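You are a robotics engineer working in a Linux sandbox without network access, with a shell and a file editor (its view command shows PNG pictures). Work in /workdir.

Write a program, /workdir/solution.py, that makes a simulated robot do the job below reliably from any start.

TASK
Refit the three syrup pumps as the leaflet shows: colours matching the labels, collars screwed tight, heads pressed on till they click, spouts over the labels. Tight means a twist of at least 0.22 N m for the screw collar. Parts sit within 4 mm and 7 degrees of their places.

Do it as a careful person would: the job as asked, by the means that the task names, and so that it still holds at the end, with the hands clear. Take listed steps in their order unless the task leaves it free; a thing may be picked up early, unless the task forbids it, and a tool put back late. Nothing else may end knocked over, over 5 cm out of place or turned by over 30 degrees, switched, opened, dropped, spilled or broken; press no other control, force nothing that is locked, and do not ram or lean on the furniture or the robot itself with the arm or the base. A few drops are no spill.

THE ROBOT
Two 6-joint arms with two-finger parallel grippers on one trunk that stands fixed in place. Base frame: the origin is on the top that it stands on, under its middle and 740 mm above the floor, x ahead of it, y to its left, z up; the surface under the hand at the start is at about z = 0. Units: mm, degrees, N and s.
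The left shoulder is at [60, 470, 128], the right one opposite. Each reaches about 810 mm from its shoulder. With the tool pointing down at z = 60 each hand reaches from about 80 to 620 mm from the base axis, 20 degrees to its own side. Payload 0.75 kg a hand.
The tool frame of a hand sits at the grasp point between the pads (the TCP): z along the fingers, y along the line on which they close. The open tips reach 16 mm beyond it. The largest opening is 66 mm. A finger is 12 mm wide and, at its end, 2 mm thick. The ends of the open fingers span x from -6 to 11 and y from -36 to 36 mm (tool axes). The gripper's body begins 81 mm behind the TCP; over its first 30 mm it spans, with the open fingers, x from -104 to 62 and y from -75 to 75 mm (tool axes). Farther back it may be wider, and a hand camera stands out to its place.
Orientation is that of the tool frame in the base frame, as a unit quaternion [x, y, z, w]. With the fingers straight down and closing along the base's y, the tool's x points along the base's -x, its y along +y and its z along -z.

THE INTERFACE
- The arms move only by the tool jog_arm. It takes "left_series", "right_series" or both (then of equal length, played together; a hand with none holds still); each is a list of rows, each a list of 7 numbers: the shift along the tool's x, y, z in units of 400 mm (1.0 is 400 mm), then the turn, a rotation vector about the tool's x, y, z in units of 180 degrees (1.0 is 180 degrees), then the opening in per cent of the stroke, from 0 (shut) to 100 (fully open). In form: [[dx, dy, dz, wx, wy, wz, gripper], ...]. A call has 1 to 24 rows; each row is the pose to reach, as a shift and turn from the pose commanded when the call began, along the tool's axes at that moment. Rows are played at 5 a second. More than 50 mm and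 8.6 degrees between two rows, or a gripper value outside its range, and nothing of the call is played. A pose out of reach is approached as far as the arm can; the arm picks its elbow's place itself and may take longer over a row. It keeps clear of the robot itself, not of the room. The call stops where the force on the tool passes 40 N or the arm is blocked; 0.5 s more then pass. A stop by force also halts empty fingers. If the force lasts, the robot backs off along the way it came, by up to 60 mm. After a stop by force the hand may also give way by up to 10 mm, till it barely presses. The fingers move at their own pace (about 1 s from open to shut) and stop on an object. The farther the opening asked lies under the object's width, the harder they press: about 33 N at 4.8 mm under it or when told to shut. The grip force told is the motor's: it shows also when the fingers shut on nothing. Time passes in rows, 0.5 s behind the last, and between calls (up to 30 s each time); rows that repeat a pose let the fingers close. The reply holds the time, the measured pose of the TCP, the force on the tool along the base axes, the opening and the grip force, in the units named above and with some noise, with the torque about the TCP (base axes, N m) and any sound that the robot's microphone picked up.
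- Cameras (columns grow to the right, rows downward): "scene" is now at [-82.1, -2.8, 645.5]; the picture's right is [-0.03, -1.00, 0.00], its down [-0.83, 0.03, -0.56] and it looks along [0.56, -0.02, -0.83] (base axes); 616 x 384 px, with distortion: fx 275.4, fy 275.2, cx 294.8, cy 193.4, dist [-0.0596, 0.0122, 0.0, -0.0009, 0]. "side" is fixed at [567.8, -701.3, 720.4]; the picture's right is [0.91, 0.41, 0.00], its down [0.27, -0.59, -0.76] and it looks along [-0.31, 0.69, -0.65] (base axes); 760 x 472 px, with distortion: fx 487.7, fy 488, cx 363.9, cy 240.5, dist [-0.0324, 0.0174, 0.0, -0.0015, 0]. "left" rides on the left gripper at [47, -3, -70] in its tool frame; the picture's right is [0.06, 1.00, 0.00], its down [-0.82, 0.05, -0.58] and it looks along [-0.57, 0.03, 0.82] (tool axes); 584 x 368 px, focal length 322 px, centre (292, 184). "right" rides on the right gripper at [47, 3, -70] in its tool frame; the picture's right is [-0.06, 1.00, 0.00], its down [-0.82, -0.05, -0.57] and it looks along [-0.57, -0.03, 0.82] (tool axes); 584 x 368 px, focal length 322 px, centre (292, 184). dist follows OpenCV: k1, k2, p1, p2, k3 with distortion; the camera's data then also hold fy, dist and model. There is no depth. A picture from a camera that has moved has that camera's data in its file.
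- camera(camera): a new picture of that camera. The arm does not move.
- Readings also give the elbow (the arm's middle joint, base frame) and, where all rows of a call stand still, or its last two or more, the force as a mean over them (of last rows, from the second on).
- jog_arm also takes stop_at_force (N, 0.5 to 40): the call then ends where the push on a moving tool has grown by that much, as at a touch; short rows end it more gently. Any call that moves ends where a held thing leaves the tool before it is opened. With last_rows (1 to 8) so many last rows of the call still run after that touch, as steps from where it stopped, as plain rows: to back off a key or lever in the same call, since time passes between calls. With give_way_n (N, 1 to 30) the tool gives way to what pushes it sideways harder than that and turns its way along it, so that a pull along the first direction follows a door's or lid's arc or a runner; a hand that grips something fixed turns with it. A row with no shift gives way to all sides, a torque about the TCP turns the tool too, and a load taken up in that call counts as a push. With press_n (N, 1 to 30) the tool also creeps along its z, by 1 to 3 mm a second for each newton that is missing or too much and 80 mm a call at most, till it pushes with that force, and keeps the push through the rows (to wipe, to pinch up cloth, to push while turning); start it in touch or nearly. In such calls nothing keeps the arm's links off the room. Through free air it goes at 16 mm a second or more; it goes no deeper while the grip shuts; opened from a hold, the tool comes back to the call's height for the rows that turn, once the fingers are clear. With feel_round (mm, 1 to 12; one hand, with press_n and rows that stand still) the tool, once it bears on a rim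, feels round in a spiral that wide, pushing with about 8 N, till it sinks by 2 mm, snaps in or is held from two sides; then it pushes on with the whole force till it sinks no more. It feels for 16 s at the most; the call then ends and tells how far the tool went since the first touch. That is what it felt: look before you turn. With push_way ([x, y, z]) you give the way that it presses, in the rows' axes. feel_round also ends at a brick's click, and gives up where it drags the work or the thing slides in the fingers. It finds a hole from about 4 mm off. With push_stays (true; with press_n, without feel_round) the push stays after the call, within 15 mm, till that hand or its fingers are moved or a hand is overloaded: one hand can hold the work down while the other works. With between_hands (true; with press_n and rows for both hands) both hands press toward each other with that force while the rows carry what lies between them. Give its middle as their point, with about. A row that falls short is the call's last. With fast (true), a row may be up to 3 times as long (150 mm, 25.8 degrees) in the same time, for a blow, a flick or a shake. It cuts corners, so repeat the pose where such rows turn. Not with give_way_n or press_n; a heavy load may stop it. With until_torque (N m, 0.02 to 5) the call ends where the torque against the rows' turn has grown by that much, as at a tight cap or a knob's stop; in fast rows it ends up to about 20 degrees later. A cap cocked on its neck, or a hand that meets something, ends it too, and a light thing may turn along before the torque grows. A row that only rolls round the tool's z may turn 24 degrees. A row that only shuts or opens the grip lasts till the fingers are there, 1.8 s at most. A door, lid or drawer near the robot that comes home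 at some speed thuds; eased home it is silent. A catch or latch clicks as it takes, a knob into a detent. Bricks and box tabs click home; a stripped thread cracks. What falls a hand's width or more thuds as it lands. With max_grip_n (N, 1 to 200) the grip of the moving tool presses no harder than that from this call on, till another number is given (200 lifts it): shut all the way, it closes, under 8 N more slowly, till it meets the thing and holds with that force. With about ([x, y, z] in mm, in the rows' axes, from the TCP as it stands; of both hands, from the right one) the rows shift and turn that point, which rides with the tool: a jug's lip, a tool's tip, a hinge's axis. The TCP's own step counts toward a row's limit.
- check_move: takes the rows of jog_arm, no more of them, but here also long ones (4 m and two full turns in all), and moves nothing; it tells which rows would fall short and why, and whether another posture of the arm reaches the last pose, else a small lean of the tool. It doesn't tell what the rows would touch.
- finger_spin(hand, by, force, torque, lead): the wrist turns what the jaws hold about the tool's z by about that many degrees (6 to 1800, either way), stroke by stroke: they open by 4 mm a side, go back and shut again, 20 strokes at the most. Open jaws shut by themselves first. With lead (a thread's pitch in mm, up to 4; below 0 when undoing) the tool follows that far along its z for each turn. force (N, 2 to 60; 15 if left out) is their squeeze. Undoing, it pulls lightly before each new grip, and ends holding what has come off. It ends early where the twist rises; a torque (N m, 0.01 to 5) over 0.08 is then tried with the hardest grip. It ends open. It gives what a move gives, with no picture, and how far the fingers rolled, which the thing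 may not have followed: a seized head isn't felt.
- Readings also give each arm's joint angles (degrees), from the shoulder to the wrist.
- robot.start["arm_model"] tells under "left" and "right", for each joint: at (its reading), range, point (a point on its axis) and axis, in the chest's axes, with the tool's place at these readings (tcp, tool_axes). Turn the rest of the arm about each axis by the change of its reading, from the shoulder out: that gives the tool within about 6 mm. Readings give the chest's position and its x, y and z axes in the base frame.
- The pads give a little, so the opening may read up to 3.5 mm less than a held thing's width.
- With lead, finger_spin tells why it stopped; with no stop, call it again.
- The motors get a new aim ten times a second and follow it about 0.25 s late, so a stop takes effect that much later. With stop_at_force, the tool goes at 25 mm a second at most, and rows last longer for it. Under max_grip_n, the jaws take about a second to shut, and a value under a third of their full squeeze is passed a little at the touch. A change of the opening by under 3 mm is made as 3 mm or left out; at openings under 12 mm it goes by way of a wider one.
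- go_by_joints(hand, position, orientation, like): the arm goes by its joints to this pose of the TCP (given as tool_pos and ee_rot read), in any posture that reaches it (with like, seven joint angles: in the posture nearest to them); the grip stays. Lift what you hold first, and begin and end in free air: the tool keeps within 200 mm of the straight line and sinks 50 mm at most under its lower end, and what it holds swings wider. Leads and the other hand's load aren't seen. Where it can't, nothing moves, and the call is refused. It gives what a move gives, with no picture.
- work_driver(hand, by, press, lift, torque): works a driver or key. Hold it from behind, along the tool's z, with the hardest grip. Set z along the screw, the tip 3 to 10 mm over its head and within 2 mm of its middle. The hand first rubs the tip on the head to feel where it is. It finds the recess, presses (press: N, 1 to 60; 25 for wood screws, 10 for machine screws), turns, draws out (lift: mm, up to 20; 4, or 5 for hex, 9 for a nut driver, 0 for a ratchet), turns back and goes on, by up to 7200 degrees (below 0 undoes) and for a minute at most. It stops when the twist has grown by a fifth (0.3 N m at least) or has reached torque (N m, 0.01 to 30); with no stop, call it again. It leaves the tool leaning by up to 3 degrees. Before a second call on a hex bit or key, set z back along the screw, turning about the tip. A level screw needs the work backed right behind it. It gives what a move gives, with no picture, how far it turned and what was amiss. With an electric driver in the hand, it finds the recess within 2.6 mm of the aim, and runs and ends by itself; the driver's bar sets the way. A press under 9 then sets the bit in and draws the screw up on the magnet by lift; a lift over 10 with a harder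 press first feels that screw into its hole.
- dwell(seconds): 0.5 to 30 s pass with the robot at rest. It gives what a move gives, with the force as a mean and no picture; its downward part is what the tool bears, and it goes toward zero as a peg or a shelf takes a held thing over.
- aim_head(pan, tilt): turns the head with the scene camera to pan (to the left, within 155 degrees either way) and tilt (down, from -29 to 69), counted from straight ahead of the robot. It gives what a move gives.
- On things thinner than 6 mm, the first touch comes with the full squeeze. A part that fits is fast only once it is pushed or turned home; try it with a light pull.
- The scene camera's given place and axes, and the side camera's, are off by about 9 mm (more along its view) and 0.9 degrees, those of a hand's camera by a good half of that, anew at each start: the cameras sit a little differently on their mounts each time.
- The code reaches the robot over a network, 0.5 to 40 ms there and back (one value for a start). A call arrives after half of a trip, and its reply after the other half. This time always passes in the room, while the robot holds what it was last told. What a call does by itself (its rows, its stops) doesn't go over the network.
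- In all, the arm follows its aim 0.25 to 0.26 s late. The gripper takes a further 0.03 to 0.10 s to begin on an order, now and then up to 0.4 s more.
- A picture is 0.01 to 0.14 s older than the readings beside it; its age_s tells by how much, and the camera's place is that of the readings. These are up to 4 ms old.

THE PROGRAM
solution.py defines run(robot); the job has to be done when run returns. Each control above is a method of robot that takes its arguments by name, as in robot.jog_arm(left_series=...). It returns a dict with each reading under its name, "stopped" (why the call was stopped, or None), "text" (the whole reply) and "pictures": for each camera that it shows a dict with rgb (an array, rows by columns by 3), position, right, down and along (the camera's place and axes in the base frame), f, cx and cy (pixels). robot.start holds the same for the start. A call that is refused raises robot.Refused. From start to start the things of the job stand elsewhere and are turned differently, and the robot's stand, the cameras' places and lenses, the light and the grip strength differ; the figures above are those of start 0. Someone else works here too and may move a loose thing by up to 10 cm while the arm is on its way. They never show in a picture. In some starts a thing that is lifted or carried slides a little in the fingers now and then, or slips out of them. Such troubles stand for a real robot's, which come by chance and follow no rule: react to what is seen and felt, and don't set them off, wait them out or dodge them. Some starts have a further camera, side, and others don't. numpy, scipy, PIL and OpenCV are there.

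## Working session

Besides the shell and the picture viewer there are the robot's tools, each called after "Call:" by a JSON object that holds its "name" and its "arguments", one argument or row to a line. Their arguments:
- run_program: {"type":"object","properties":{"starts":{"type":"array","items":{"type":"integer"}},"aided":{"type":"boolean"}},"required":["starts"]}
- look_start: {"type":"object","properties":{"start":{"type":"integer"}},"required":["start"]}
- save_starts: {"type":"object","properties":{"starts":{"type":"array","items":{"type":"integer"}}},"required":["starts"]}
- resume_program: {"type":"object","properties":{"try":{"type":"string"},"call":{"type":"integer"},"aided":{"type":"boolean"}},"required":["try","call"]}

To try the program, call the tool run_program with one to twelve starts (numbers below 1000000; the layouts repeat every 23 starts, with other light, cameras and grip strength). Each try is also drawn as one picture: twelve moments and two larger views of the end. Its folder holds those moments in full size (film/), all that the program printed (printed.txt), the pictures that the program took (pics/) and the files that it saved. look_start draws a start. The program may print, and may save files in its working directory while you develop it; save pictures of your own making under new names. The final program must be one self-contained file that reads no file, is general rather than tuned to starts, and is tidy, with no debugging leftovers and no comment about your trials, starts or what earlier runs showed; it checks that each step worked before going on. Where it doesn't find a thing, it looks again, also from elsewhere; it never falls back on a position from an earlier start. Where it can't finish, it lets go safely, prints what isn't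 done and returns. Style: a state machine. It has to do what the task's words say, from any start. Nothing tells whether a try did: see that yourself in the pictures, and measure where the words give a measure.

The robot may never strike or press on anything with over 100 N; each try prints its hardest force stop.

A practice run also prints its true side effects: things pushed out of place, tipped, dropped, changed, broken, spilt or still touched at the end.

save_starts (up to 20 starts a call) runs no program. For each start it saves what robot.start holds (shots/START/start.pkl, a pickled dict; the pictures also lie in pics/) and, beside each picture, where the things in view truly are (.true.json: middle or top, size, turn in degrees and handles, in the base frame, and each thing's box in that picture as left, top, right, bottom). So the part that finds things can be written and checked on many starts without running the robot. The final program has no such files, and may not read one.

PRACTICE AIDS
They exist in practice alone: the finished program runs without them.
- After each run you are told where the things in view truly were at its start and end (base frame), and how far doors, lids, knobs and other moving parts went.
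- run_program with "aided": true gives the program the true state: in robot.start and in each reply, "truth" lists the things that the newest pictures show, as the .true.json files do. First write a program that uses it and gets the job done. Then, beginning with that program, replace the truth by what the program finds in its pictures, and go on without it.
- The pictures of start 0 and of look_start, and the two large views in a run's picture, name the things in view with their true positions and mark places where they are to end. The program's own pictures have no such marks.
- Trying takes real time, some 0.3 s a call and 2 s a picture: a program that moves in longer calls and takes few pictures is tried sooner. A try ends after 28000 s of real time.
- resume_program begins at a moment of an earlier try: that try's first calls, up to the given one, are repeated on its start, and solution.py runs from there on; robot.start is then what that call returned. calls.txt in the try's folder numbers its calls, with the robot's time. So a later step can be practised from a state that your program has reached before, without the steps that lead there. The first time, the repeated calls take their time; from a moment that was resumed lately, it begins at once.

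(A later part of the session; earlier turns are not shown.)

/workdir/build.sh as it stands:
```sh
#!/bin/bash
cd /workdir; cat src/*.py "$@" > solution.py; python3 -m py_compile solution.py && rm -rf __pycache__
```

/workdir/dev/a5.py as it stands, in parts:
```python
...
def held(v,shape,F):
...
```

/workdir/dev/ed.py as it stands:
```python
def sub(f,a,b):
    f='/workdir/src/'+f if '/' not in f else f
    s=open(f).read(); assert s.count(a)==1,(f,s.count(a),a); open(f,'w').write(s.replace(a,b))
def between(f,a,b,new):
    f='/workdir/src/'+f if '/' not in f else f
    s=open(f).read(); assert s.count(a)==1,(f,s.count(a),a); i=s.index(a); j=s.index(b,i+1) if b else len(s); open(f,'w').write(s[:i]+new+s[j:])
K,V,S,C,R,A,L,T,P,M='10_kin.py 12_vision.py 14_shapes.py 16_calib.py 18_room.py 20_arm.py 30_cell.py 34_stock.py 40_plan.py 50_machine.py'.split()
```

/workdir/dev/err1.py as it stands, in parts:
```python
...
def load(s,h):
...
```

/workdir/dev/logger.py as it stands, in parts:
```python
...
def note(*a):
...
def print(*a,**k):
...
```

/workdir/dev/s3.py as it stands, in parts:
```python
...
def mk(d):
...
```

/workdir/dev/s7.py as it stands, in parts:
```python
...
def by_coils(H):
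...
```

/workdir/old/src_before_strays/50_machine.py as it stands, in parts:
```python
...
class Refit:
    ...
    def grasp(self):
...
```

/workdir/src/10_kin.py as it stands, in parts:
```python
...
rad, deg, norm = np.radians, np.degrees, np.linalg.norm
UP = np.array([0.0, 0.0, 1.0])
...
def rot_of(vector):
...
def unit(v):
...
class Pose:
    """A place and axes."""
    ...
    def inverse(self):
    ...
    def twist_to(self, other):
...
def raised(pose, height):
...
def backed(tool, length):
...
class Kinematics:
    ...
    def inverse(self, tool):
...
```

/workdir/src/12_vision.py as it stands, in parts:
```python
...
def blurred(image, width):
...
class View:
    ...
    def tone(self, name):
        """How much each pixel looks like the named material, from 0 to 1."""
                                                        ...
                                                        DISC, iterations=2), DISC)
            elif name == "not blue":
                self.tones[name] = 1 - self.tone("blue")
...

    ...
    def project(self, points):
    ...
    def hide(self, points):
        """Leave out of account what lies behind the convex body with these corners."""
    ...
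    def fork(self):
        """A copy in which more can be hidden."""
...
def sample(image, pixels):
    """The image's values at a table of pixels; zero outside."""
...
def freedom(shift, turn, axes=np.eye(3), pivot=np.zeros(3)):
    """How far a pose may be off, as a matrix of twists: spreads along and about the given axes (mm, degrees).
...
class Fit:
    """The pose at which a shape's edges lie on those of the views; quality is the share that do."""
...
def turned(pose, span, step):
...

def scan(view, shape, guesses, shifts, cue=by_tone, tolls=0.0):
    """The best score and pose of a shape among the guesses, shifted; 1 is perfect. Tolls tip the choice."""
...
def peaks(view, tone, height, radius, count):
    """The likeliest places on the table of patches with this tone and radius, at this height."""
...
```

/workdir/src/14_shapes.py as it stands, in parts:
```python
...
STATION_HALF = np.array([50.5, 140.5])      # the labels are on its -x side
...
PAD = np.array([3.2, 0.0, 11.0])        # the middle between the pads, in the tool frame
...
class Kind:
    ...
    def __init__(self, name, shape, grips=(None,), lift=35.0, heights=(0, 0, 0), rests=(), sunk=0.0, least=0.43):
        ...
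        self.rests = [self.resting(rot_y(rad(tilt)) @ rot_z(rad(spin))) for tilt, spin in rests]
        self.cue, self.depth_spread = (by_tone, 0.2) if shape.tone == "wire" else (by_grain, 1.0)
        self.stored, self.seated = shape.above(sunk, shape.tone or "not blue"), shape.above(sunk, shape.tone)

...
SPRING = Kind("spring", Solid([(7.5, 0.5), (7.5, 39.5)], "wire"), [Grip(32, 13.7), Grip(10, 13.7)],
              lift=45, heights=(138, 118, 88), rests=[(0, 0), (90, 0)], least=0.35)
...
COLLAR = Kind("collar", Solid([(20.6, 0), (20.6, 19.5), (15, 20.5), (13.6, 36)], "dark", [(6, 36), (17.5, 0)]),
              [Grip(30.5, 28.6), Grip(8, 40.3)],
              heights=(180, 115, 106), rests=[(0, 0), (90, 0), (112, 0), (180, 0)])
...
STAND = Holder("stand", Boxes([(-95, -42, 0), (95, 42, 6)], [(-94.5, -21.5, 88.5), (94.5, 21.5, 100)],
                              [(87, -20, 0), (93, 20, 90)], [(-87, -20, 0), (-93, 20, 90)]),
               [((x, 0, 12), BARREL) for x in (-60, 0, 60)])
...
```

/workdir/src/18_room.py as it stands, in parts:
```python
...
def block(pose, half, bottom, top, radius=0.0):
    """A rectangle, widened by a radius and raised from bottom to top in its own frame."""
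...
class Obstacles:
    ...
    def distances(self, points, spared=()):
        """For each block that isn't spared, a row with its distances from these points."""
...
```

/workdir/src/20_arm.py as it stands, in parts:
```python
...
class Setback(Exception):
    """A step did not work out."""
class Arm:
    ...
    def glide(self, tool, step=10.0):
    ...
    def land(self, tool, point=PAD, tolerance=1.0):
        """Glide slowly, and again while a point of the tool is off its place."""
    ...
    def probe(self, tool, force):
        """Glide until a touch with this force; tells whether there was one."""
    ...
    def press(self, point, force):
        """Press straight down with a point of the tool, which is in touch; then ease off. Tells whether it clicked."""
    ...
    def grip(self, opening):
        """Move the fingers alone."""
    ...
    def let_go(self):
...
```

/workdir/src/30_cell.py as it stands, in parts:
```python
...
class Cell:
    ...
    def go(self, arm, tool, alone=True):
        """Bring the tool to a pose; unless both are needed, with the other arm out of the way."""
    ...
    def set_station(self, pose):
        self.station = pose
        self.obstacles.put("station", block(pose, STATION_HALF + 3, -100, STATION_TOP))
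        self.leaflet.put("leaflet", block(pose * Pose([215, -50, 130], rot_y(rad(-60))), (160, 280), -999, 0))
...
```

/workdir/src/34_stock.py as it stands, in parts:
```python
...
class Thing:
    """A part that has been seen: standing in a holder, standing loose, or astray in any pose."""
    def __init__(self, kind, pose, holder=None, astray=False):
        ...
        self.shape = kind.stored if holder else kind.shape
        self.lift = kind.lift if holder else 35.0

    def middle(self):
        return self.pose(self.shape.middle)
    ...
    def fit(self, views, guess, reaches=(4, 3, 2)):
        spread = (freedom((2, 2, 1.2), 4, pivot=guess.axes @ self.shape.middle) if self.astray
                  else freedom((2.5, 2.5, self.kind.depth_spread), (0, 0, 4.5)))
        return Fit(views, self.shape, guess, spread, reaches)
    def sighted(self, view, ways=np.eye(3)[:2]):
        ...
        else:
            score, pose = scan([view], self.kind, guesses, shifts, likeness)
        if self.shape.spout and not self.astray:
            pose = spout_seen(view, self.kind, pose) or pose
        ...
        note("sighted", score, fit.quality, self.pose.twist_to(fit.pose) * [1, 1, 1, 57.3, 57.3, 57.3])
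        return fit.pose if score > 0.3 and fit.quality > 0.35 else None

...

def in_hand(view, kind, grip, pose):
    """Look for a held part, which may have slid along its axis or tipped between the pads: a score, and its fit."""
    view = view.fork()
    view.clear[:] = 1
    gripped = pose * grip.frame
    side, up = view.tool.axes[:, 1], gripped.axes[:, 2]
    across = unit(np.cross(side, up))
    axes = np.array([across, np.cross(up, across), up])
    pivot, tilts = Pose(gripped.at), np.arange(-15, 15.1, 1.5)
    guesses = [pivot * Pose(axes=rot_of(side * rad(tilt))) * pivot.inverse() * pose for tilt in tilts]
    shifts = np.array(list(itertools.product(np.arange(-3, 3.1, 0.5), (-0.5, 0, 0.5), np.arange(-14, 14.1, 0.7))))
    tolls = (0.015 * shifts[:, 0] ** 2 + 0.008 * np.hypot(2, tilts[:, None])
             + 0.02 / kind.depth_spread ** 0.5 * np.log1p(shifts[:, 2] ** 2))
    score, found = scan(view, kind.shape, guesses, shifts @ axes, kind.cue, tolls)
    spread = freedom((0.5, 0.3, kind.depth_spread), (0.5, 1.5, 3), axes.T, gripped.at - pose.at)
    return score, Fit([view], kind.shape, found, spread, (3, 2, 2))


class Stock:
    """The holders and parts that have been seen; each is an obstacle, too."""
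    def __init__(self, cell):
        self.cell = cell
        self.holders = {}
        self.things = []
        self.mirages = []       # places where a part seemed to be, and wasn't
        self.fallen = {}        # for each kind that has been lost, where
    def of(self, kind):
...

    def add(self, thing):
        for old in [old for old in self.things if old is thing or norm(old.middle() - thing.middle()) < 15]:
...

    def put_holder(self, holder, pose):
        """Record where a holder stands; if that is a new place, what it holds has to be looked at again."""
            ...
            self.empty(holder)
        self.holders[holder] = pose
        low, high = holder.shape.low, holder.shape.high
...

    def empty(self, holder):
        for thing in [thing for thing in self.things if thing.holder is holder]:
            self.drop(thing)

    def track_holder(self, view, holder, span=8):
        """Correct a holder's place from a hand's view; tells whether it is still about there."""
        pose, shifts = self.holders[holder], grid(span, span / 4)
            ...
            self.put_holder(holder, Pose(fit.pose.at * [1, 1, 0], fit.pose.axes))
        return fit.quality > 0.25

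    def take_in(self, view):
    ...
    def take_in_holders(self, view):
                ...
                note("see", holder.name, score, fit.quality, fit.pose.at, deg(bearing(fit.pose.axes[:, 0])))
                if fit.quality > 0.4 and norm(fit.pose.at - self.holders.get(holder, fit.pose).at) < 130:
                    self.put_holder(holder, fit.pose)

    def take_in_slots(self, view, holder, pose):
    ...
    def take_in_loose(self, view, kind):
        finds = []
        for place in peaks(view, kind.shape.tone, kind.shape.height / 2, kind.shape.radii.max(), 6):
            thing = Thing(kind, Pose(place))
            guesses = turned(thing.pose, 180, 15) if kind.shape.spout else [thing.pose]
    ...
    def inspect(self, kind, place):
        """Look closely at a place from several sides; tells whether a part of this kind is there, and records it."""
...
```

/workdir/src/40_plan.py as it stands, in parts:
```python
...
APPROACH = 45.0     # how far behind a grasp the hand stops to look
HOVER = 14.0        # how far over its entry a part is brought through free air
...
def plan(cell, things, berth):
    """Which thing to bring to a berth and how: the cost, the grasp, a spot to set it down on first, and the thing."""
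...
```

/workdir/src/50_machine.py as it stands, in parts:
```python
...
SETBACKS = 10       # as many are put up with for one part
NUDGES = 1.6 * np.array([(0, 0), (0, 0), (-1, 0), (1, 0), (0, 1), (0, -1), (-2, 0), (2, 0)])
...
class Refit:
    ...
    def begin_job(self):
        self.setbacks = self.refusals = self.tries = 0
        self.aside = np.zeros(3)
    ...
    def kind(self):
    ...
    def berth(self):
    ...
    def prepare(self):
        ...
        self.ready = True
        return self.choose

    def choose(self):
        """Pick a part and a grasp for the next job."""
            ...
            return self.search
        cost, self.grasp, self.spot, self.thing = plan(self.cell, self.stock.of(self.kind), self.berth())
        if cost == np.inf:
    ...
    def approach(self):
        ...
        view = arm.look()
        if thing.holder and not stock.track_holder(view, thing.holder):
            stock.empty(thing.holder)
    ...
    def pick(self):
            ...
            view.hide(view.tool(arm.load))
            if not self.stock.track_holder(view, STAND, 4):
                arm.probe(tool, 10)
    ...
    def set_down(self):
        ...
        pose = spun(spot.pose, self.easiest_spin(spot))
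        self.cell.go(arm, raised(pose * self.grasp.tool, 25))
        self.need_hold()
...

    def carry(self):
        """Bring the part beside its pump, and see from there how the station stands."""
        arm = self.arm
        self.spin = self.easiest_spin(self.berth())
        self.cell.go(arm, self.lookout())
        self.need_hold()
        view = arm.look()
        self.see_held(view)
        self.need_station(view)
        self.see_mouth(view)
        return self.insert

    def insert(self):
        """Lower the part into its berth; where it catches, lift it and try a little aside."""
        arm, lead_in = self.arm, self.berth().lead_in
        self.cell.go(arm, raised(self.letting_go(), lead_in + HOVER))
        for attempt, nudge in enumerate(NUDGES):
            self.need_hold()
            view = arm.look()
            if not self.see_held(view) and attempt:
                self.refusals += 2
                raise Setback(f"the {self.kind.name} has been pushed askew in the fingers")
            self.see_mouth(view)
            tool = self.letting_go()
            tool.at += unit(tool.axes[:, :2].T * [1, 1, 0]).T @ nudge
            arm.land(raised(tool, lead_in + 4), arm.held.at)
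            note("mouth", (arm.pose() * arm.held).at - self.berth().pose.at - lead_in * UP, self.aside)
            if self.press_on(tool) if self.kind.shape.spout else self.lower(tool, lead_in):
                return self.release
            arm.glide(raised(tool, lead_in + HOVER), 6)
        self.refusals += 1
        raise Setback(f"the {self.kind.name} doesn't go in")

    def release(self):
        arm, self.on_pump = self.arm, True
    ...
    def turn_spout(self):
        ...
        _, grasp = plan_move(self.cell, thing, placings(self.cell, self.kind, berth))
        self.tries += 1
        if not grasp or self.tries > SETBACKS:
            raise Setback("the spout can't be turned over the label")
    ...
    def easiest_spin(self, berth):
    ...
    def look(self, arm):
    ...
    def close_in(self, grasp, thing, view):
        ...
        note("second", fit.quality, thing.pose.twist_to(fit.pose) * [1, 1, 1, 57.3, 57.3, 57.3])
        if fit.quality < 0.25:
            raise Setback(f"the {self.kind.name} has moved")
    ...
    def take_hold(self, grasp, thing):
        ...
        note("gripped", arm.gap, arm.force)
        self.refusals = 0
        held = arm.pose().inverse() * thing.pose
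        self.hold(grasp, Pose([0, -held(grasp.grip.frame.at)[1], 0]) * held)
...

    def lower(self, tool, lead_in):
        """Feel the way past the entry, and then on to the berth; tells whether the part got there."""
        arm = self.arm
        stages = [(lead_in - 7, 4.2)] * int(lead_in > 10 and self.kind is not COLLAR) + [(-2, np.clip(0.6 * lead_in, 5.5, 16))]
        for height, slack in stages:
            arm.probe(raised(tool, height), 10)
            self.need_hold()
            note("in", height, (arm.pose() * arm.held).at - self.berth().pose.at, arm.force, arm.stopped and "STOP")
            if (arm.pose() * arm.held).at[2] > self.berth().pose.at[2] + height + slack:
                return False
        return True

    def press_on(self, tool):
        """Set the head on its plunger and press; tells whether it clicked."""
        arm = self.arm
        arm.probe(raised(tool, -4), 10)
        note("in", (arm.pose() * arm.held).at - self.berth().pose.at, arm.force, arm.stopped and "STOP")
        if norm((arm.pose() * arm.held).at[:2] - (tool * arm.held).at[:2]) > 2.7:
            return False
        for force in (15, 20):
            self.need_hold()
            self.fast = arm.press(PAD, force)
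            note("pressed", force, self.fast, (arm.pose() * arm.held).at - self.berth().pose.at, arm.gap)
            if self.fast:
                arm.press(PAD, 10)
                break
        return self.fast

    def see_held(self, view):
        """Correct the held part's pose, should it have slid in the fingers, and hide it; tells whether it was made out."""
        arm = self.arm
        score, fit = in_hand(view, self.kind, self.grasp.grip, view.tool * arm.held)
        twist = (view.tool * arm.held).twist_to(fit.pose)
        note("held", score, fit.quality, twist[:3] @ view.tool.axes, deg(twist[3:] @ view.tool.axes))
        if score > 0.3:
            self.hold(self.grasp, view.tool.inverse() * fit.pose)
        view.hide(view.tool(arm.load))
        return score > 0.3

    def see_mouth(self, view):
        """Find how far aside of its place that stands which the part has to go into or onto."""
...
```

```bash
cd /workdir/dev && cp -r ../src ../old/src_023 && cat > e30.py <<'E'
from ed import *
# --- vision: spring wire
sub(V,'''            elif name == "not blue":''','''            elif name == "dark lines":
                dips = blurred(self.shade.mean(2), 2.5) - self.shade.mean(2)
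                self.tones[name] = dips / np.sqrt(blurred(dips ** 2, 4) + 0.02 ** 2)
            elif name == "not blue":''')
sub(V,'''def scan(view,''','''def by_coils(view, shape, pose, shifts):
    """For each shift: how well the wire of a spring lies on thin dark lines, at the best of its spins."""
    turns = np.arange(0, 10, 1 / 15)
    wire = np.c_[6.7 * np.cos(2 * np.pi * turns), 6.7 * np.sin(2 * np.pi * turns),
                 np.interp(turns, (0, 1, 9, 10), (0.65, 1.95, 38.05, 39.35))]
    return 1.3 * np.max([sample(view.tone("dark lines"), view.project(guess(wire) + shifts[:, None])).mean(1)
                         for guess in turned(pose, 157.5, 45)], 0)


def scan(view,''')
sub(S,'''        self.cue, self.depth_spread = (by_tone, 0.2) if shape.tone == "wire" else (by_grain, 1.0)
''','')
sub(T,'''                  else freedom((2.5, 2.5, self.kind.depth_spread), (0, 0, 4.5)))''','''                  else freedom((2.5, 2.5, 0.2 if self.kind is SPRING else 1.0), (0, 0, 4.5)))''')
between(T,'def in_hand(','class Stock','''def in_hand(view, kind, grip, pose):
    """Look for a held part, which may have slid along its axis or tipped between the pads: a score, and its pose."""
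    view = view.fork()
    view.clear[:] = 1
    gripped = pose * grip.frame
    side, up = view.tool.axes[:, 1], gripped.axes[:, 2]
    across = unit(np.cross(side, up))
    axes = np.array([across, np.cross(up, across), up])
    pivot, tilts = Pose(gripped.at), np.arange(-15, 15.1, 1.5)
    guesses = [pivot * Pose(axes=rot_of(side * rad(tilt))) * pivot.inverse() * pose for tilt in tilts]
    sideways, slide = ((0,), 7) if kind is SPRING else ((-0.5, 0, 0.5), 14)
    shifts = np.array(list(itertools.product(np.arange(-3, 3.1, 0.5), sideways, np.arange(-slide, slide + 0.1, 0.7))))
    tolls = 0.015 * shifts[:, 0] ** 2 + 0.008 * np.hypot(2, tilts[:, None]) + 0.02 * np.log1p(shifts[:, 2] ** 2)
    score, found = scan(view, kind.shape, guesses, shifts @ axes, by_coils if kind is SPRING else by_grain, tolls)
    spread = freedom((0.5, 0.3, 1), (0.5, 1.5, 3), axes.T, gripped.at - pose.at)
    return score, found if kind is SPRING else Fit([view], kind.shape, found, spread, (3, 2, 2)).pose


''')
# --- stray springs
sub(T,'''        self.lift = kind.lift if holder else 35.0
''','''        self.lift = kind.lift if holder else 35.0
        self.least_fit = 0.15 if astray and kind is SPRING else 0.35
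''')
sub(T,'''scan([view], self.kind, guesses, shifts, likeness)
        if self''','''scan([view], self.kind, guesses, shifts, likeness, 0.015 * self.astray * norm(shifts, axis=1))
        if self''')
sub(T,'score > 0.3 and fit.quality > 0.35 else None','score > 0.3 and fit.quality > self.least_fit else None')
sub(M,'if fit.quality < 0.25:','if fit.quality < 0.7 * thing.least_fit:')
sub(L,'block(pose, STATION_HALF + 3, -100','block(pose, STATION_HALF, -100')
# --- holders
sub(T,'''        self.holders = {}
''','''        self.holders = {}
        self.certain = set()    # the holders whose places are beyond doubt
''')
between(T,'    def put_holder(','        self.holders[holder] = pose','''    def elsewhere(self, holder, pose):
        """Whether a pose is another than the holder's recorded one."""
        old = self.holders.get(holder)
        return not old or norm(old.at - pose.at) > 10 or abs(old.axes[:, 0] @ pose.axes[:, 1]) > 0.1

    def put_holder(self, holder, pose):
        """Record where a holder stands; if that is a new place, what it holds has to be looked at again."""
        if self.elsewhere(holder, pose):
            self.empty(holder)
''')
sub(T,'''    def empty(self, holder):
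''','''    def empty(self, holder):
        self.certain.discard(holder)
''')
sub(T,'''"""Correct a holder's place from a hand's view; tells whether it is still about there."""''','''"""Correct a holder's place from a hand's view; tells what share of its edges is still about there."""''')
sub(T,'return fit.quality > 0.25\n','return fit.quality\n')
sub(T,'''                if fit.quality > 0.4 and norm(fit.pose.at - self.holders.get(holder, fit.pose).at) < 130:
                    self.put_holder(holder, fit.pose)
''','''                likely = (holder not in self.certain and norm(fit.pose.at - self.holders.get(holder, fit.pose).at) < 130
                          or not self.elsewhere(holder, fit.pose))
                if score * fit.quality > 0.58:
                    self.put_holder(holder, fit.pose)
                    self.certain.add(holder)
                elif likely and fit.quality > 0.4:
                    self.put_holder(holder, fit.pose)
''')
sub(T,'''        for place in peaks(view, kind.shape.tone, kind.shape.height / 2, kind.shape.radii.max(), 6):
''','''        places = peaks(view, kind.shape.tone, kind.shape.height / 2, kind.shape.radii.max(), 24)
        for place in places[self.cell.obstacles.distances(places + 3 * UP, ("table", *self.things)).min(0) > 5][:10]:
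''')
sub(T,'''    def add(self, thing):''','''    def next_of(self, kind):
        """The things that may be taken next. The stand's middle barrel comes last: an end one would tip the light stand."""
        things = self.of(kind)
        return [thing for thing in things
                if thing.holder is not STAND or norm((thing.pose.at - self.holders[STAND].at)[:2]) > 30] or things

    def add(self, thing):''')
sub(M,'plan(self.cell, self.stock.of(self.kind), self.berth())','plan(self.cell, self.stock.next_of(self.kind), self.berth())')
sub(M,'if thing.holder and not stock.track_holder(view, thing.holder):','if thing.holder and stock.track_holder(view, thing.holder) < 0.25:')
sub(M,'if not self.stock.track_holder(view, STAND, 4):','if self.stock.track_holder(view, STAND, 4) < 0.5:')
# --- carry and insert
between(M,'    def carry(self):','    def release(self):','''    def carry(self):
        """Bring the part beside its pump, and see from there how it is held and how the station stands."""
        arm = self.arm
        self.spin = self.easiest_spin(self.berth())
        self.cell.go(arm, self.lookout())
        self.need_hold()
        view = arm.look()
        if not self.see_held(view) and self.misses:
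            self.refusals += 2
            raise Setback(f"the {self.kind.name} has been pushed askew in the fingers")
        self.need_station(view)
        self.see_mouth(view)
        return self.insert

    def insert(self):
        """Lower the part into its berth; where it catches, lift it, to look again and try a little aside."""
        arm, lead_in, tool = self.arm, self.berth().lead_in, self.letting_go()
        tool.at += unit(tool.axes[:, :2].T * [1, 1, 0]).T @ NUDGES[self.misses % len(NUDGES)]
        self.cell.go(arm, raised(tool, lead_in + HOVER))
        arm.land(raised(tool, lead_in + HOVER / 2), arm.held.at)
        self.need_hold()
        note("mouth", (arm.pose() * arm.held).at - self.berth().pose.at - lead_in * UP, self.aside)
        if self.press_on(tool) if self.kind.shape.spout else self.lower(tool, lead_in):
            return self.release
        self.misses += 1
        arm.glide(raised(tool, lead_in + HOVER), 6)
        if self.misses % len(NUDGES):
            return self.carry
        self.refusals += 1
        raise Setback(f"the {self.kind.name} doesn't go in")

''')
sub(M,'self.setbacks = self.refusals = self.tries = 0','self.setbacks = self.refusals = self.misses = self.turns = 0')
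sub(M,'''        self.tries += 1
        if not grasp or self.tries > SETBACKS:''','''        self.turns += 1
        if not grasp or self.turns > SETBACKS:''')
sub(M,'''        self.refusals = 0
        held''','''        self.refusals = self.misses = 0
        held''')
between(M,'    def lower(self','    def see_mouth','''    def lower(self, tool, lead_in):
        """Feel the way past the entry, and then on to the berth; tells whether the part got there."""
        arm, snug = self.arm, self.kind is not COLLAR
        for height, slack in [(lead_in - 7, 4.2)] * int(snug and lead_in > 10) + [(-2, np.clip(0.6 * lead_in, 8, 16))]:
            arm.probe(raised(tool, height), 10)
            self.need_hold()
            off = (arm.pose() * arm.held).at - self.berth().pose.at
            note("in", height, off, arm.force, arm.stopped and "STOP")
            if off[2] > height + slack or snug and norm(off[:2]) > 4.5:
                return False
        return True

    def press_on(self, tool):
        """Set the head on its plunger and press, as long as it stays there; tells whether it clicked."""
        arm = self.arm
        arm.probe(raised(tool, -4), 10)
        for force in (15, 20):
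            self.need_hold()
            off = (arm.pose() * arm.held).at - (tool * arm.held).at
            note("in", off, arm.force, arm.stopped and "STOP")
            if norm(off[:2]) > 2.7 or off[2] < -12:
                break
            self.fast = arm.press(PAD, force)
            note("pressed", force, self.fast, (arm.pose() * arm.held).at - self.berth().pose.at, arm.gap)
            if self.fast:
                arm.press(PAD, 10)
                break
        return self.fast

    def see_held(self, view):
        """Correct the held part's pose, should it have slid in the fingers, and hide it; tells whether it was made out."""
        arm = self.arm
        score, pose = in_hand(view, self.kind, self.grasp.grip, view.tool * arm.held)
        twist = (view.tool * arm.held).twist_to(pose)
        note("held", score, twist[:3] @ view.tool.axes, deg(twist[3:] @ view.tool.axes))
        if score > 0.3:
            self.hold(self.grasp, view.tool.inverse() * pose)
        view.hide(view.tool(arm.load))
        return score > 0.3

''')
between(M,'''        self.cell.go(arm, raised(pose * self.grasp.tool, 25))''','''        return self.choose

    def carry''','''        self.cell.go(arm, raised(pose * self.grasp.tool, 35))
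        self.need_hold()
        self.see_held(arm.look())
        arm.land(raised(pose * self.grasp.tool, 25))
        arm.probe(raised(pose * self.grasp.tool, -2), 10)
        arm.let_go()
        arm.glide(backed(arm.pose(), APPROACH))
        if spot.astray:
            self.stock.fallen[self.kind] = pose.at
            self.stock.inspect(self.kind, pose(self.kind.shape.middle) * [1, 1, 0])
        else:
            self.stock.add(Thing(self.kind, pose))
''')
E
python3 e30.py && cd .. && ./build.sh dev/logger.py && cd dev && python3 undef.py; cat > u2.py <<'E'
from s3 import *
O={(o['run'],o['n']):o for o in pickle.load(open('s1.pkl','rb'))}
K=[d for d in pickle.load(open('s2.pkl','rb')) if O[d['run'],d['n']]['true'][1]<3]
R=[];t0=time.time()
for i,d in enumerate(K):
    v=mk(d); p=v.tool*v.held; row=[]
    for t in (0,8*(-1)**i):
        pv=Pose((p*SPRING.grip.frame).at); q0=pv*Pose(axes=rot_of(v.tool.axes[:,1]*rad(t)))*pv.inverse()*p
        s,q=in_hand(v,SPRING,SPRING.grip,q0); ac=unit(np.cross(v.tool.axes[:,1],p.axes[:,2]))
        row+=[s,(q.at-p.at)@ac,(q.at-p.at)[2]]
    e=(O[d['run'],d['n']]['true'][0]-p(20*UP))@ac
    R.append(row+[e])
R=np.array(R); print(len(R),(time.time()-t0)/2/len(R),'score',np.percentile(R[:,0],[0,10,50]),'foot-truth',np.percentile(abs(R[:,1]-R[:,6]),[50,90,100]),'prior-truth',np.percentile(abs(R[:,6]),[50,90,100]),'perturbed',np.percentile(abs(R[:,4]-R[:,1]),[50,80,90,100]),'z',R[:,2].mean().round(1))
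E
python3 u2.py
```

```text
unused local pose __init__
unused local wire by_coils
unused local at resting
unused local bend press
unused local tucked travel
unused local shape likeness
unused local pivot in_hand
unused local arm placings
unused local crowding plan_meeting
unused local poses plan_meeting
unused local axes poses
unused local top press_top
unused local ROBOT run
unused globals {'held_log', 'run'}
attrs never read {'persistent_load', 'persistent_id'}
self attrs never set set()
62 0.30300669516286544 score [0.34 0.47 0.69] foot-truth [0.52 1.37 2.32] prior-truth [0.64 1.46 3.14] perturbed [ 0.19  0.51  0.67 10.09] z 1.0
```

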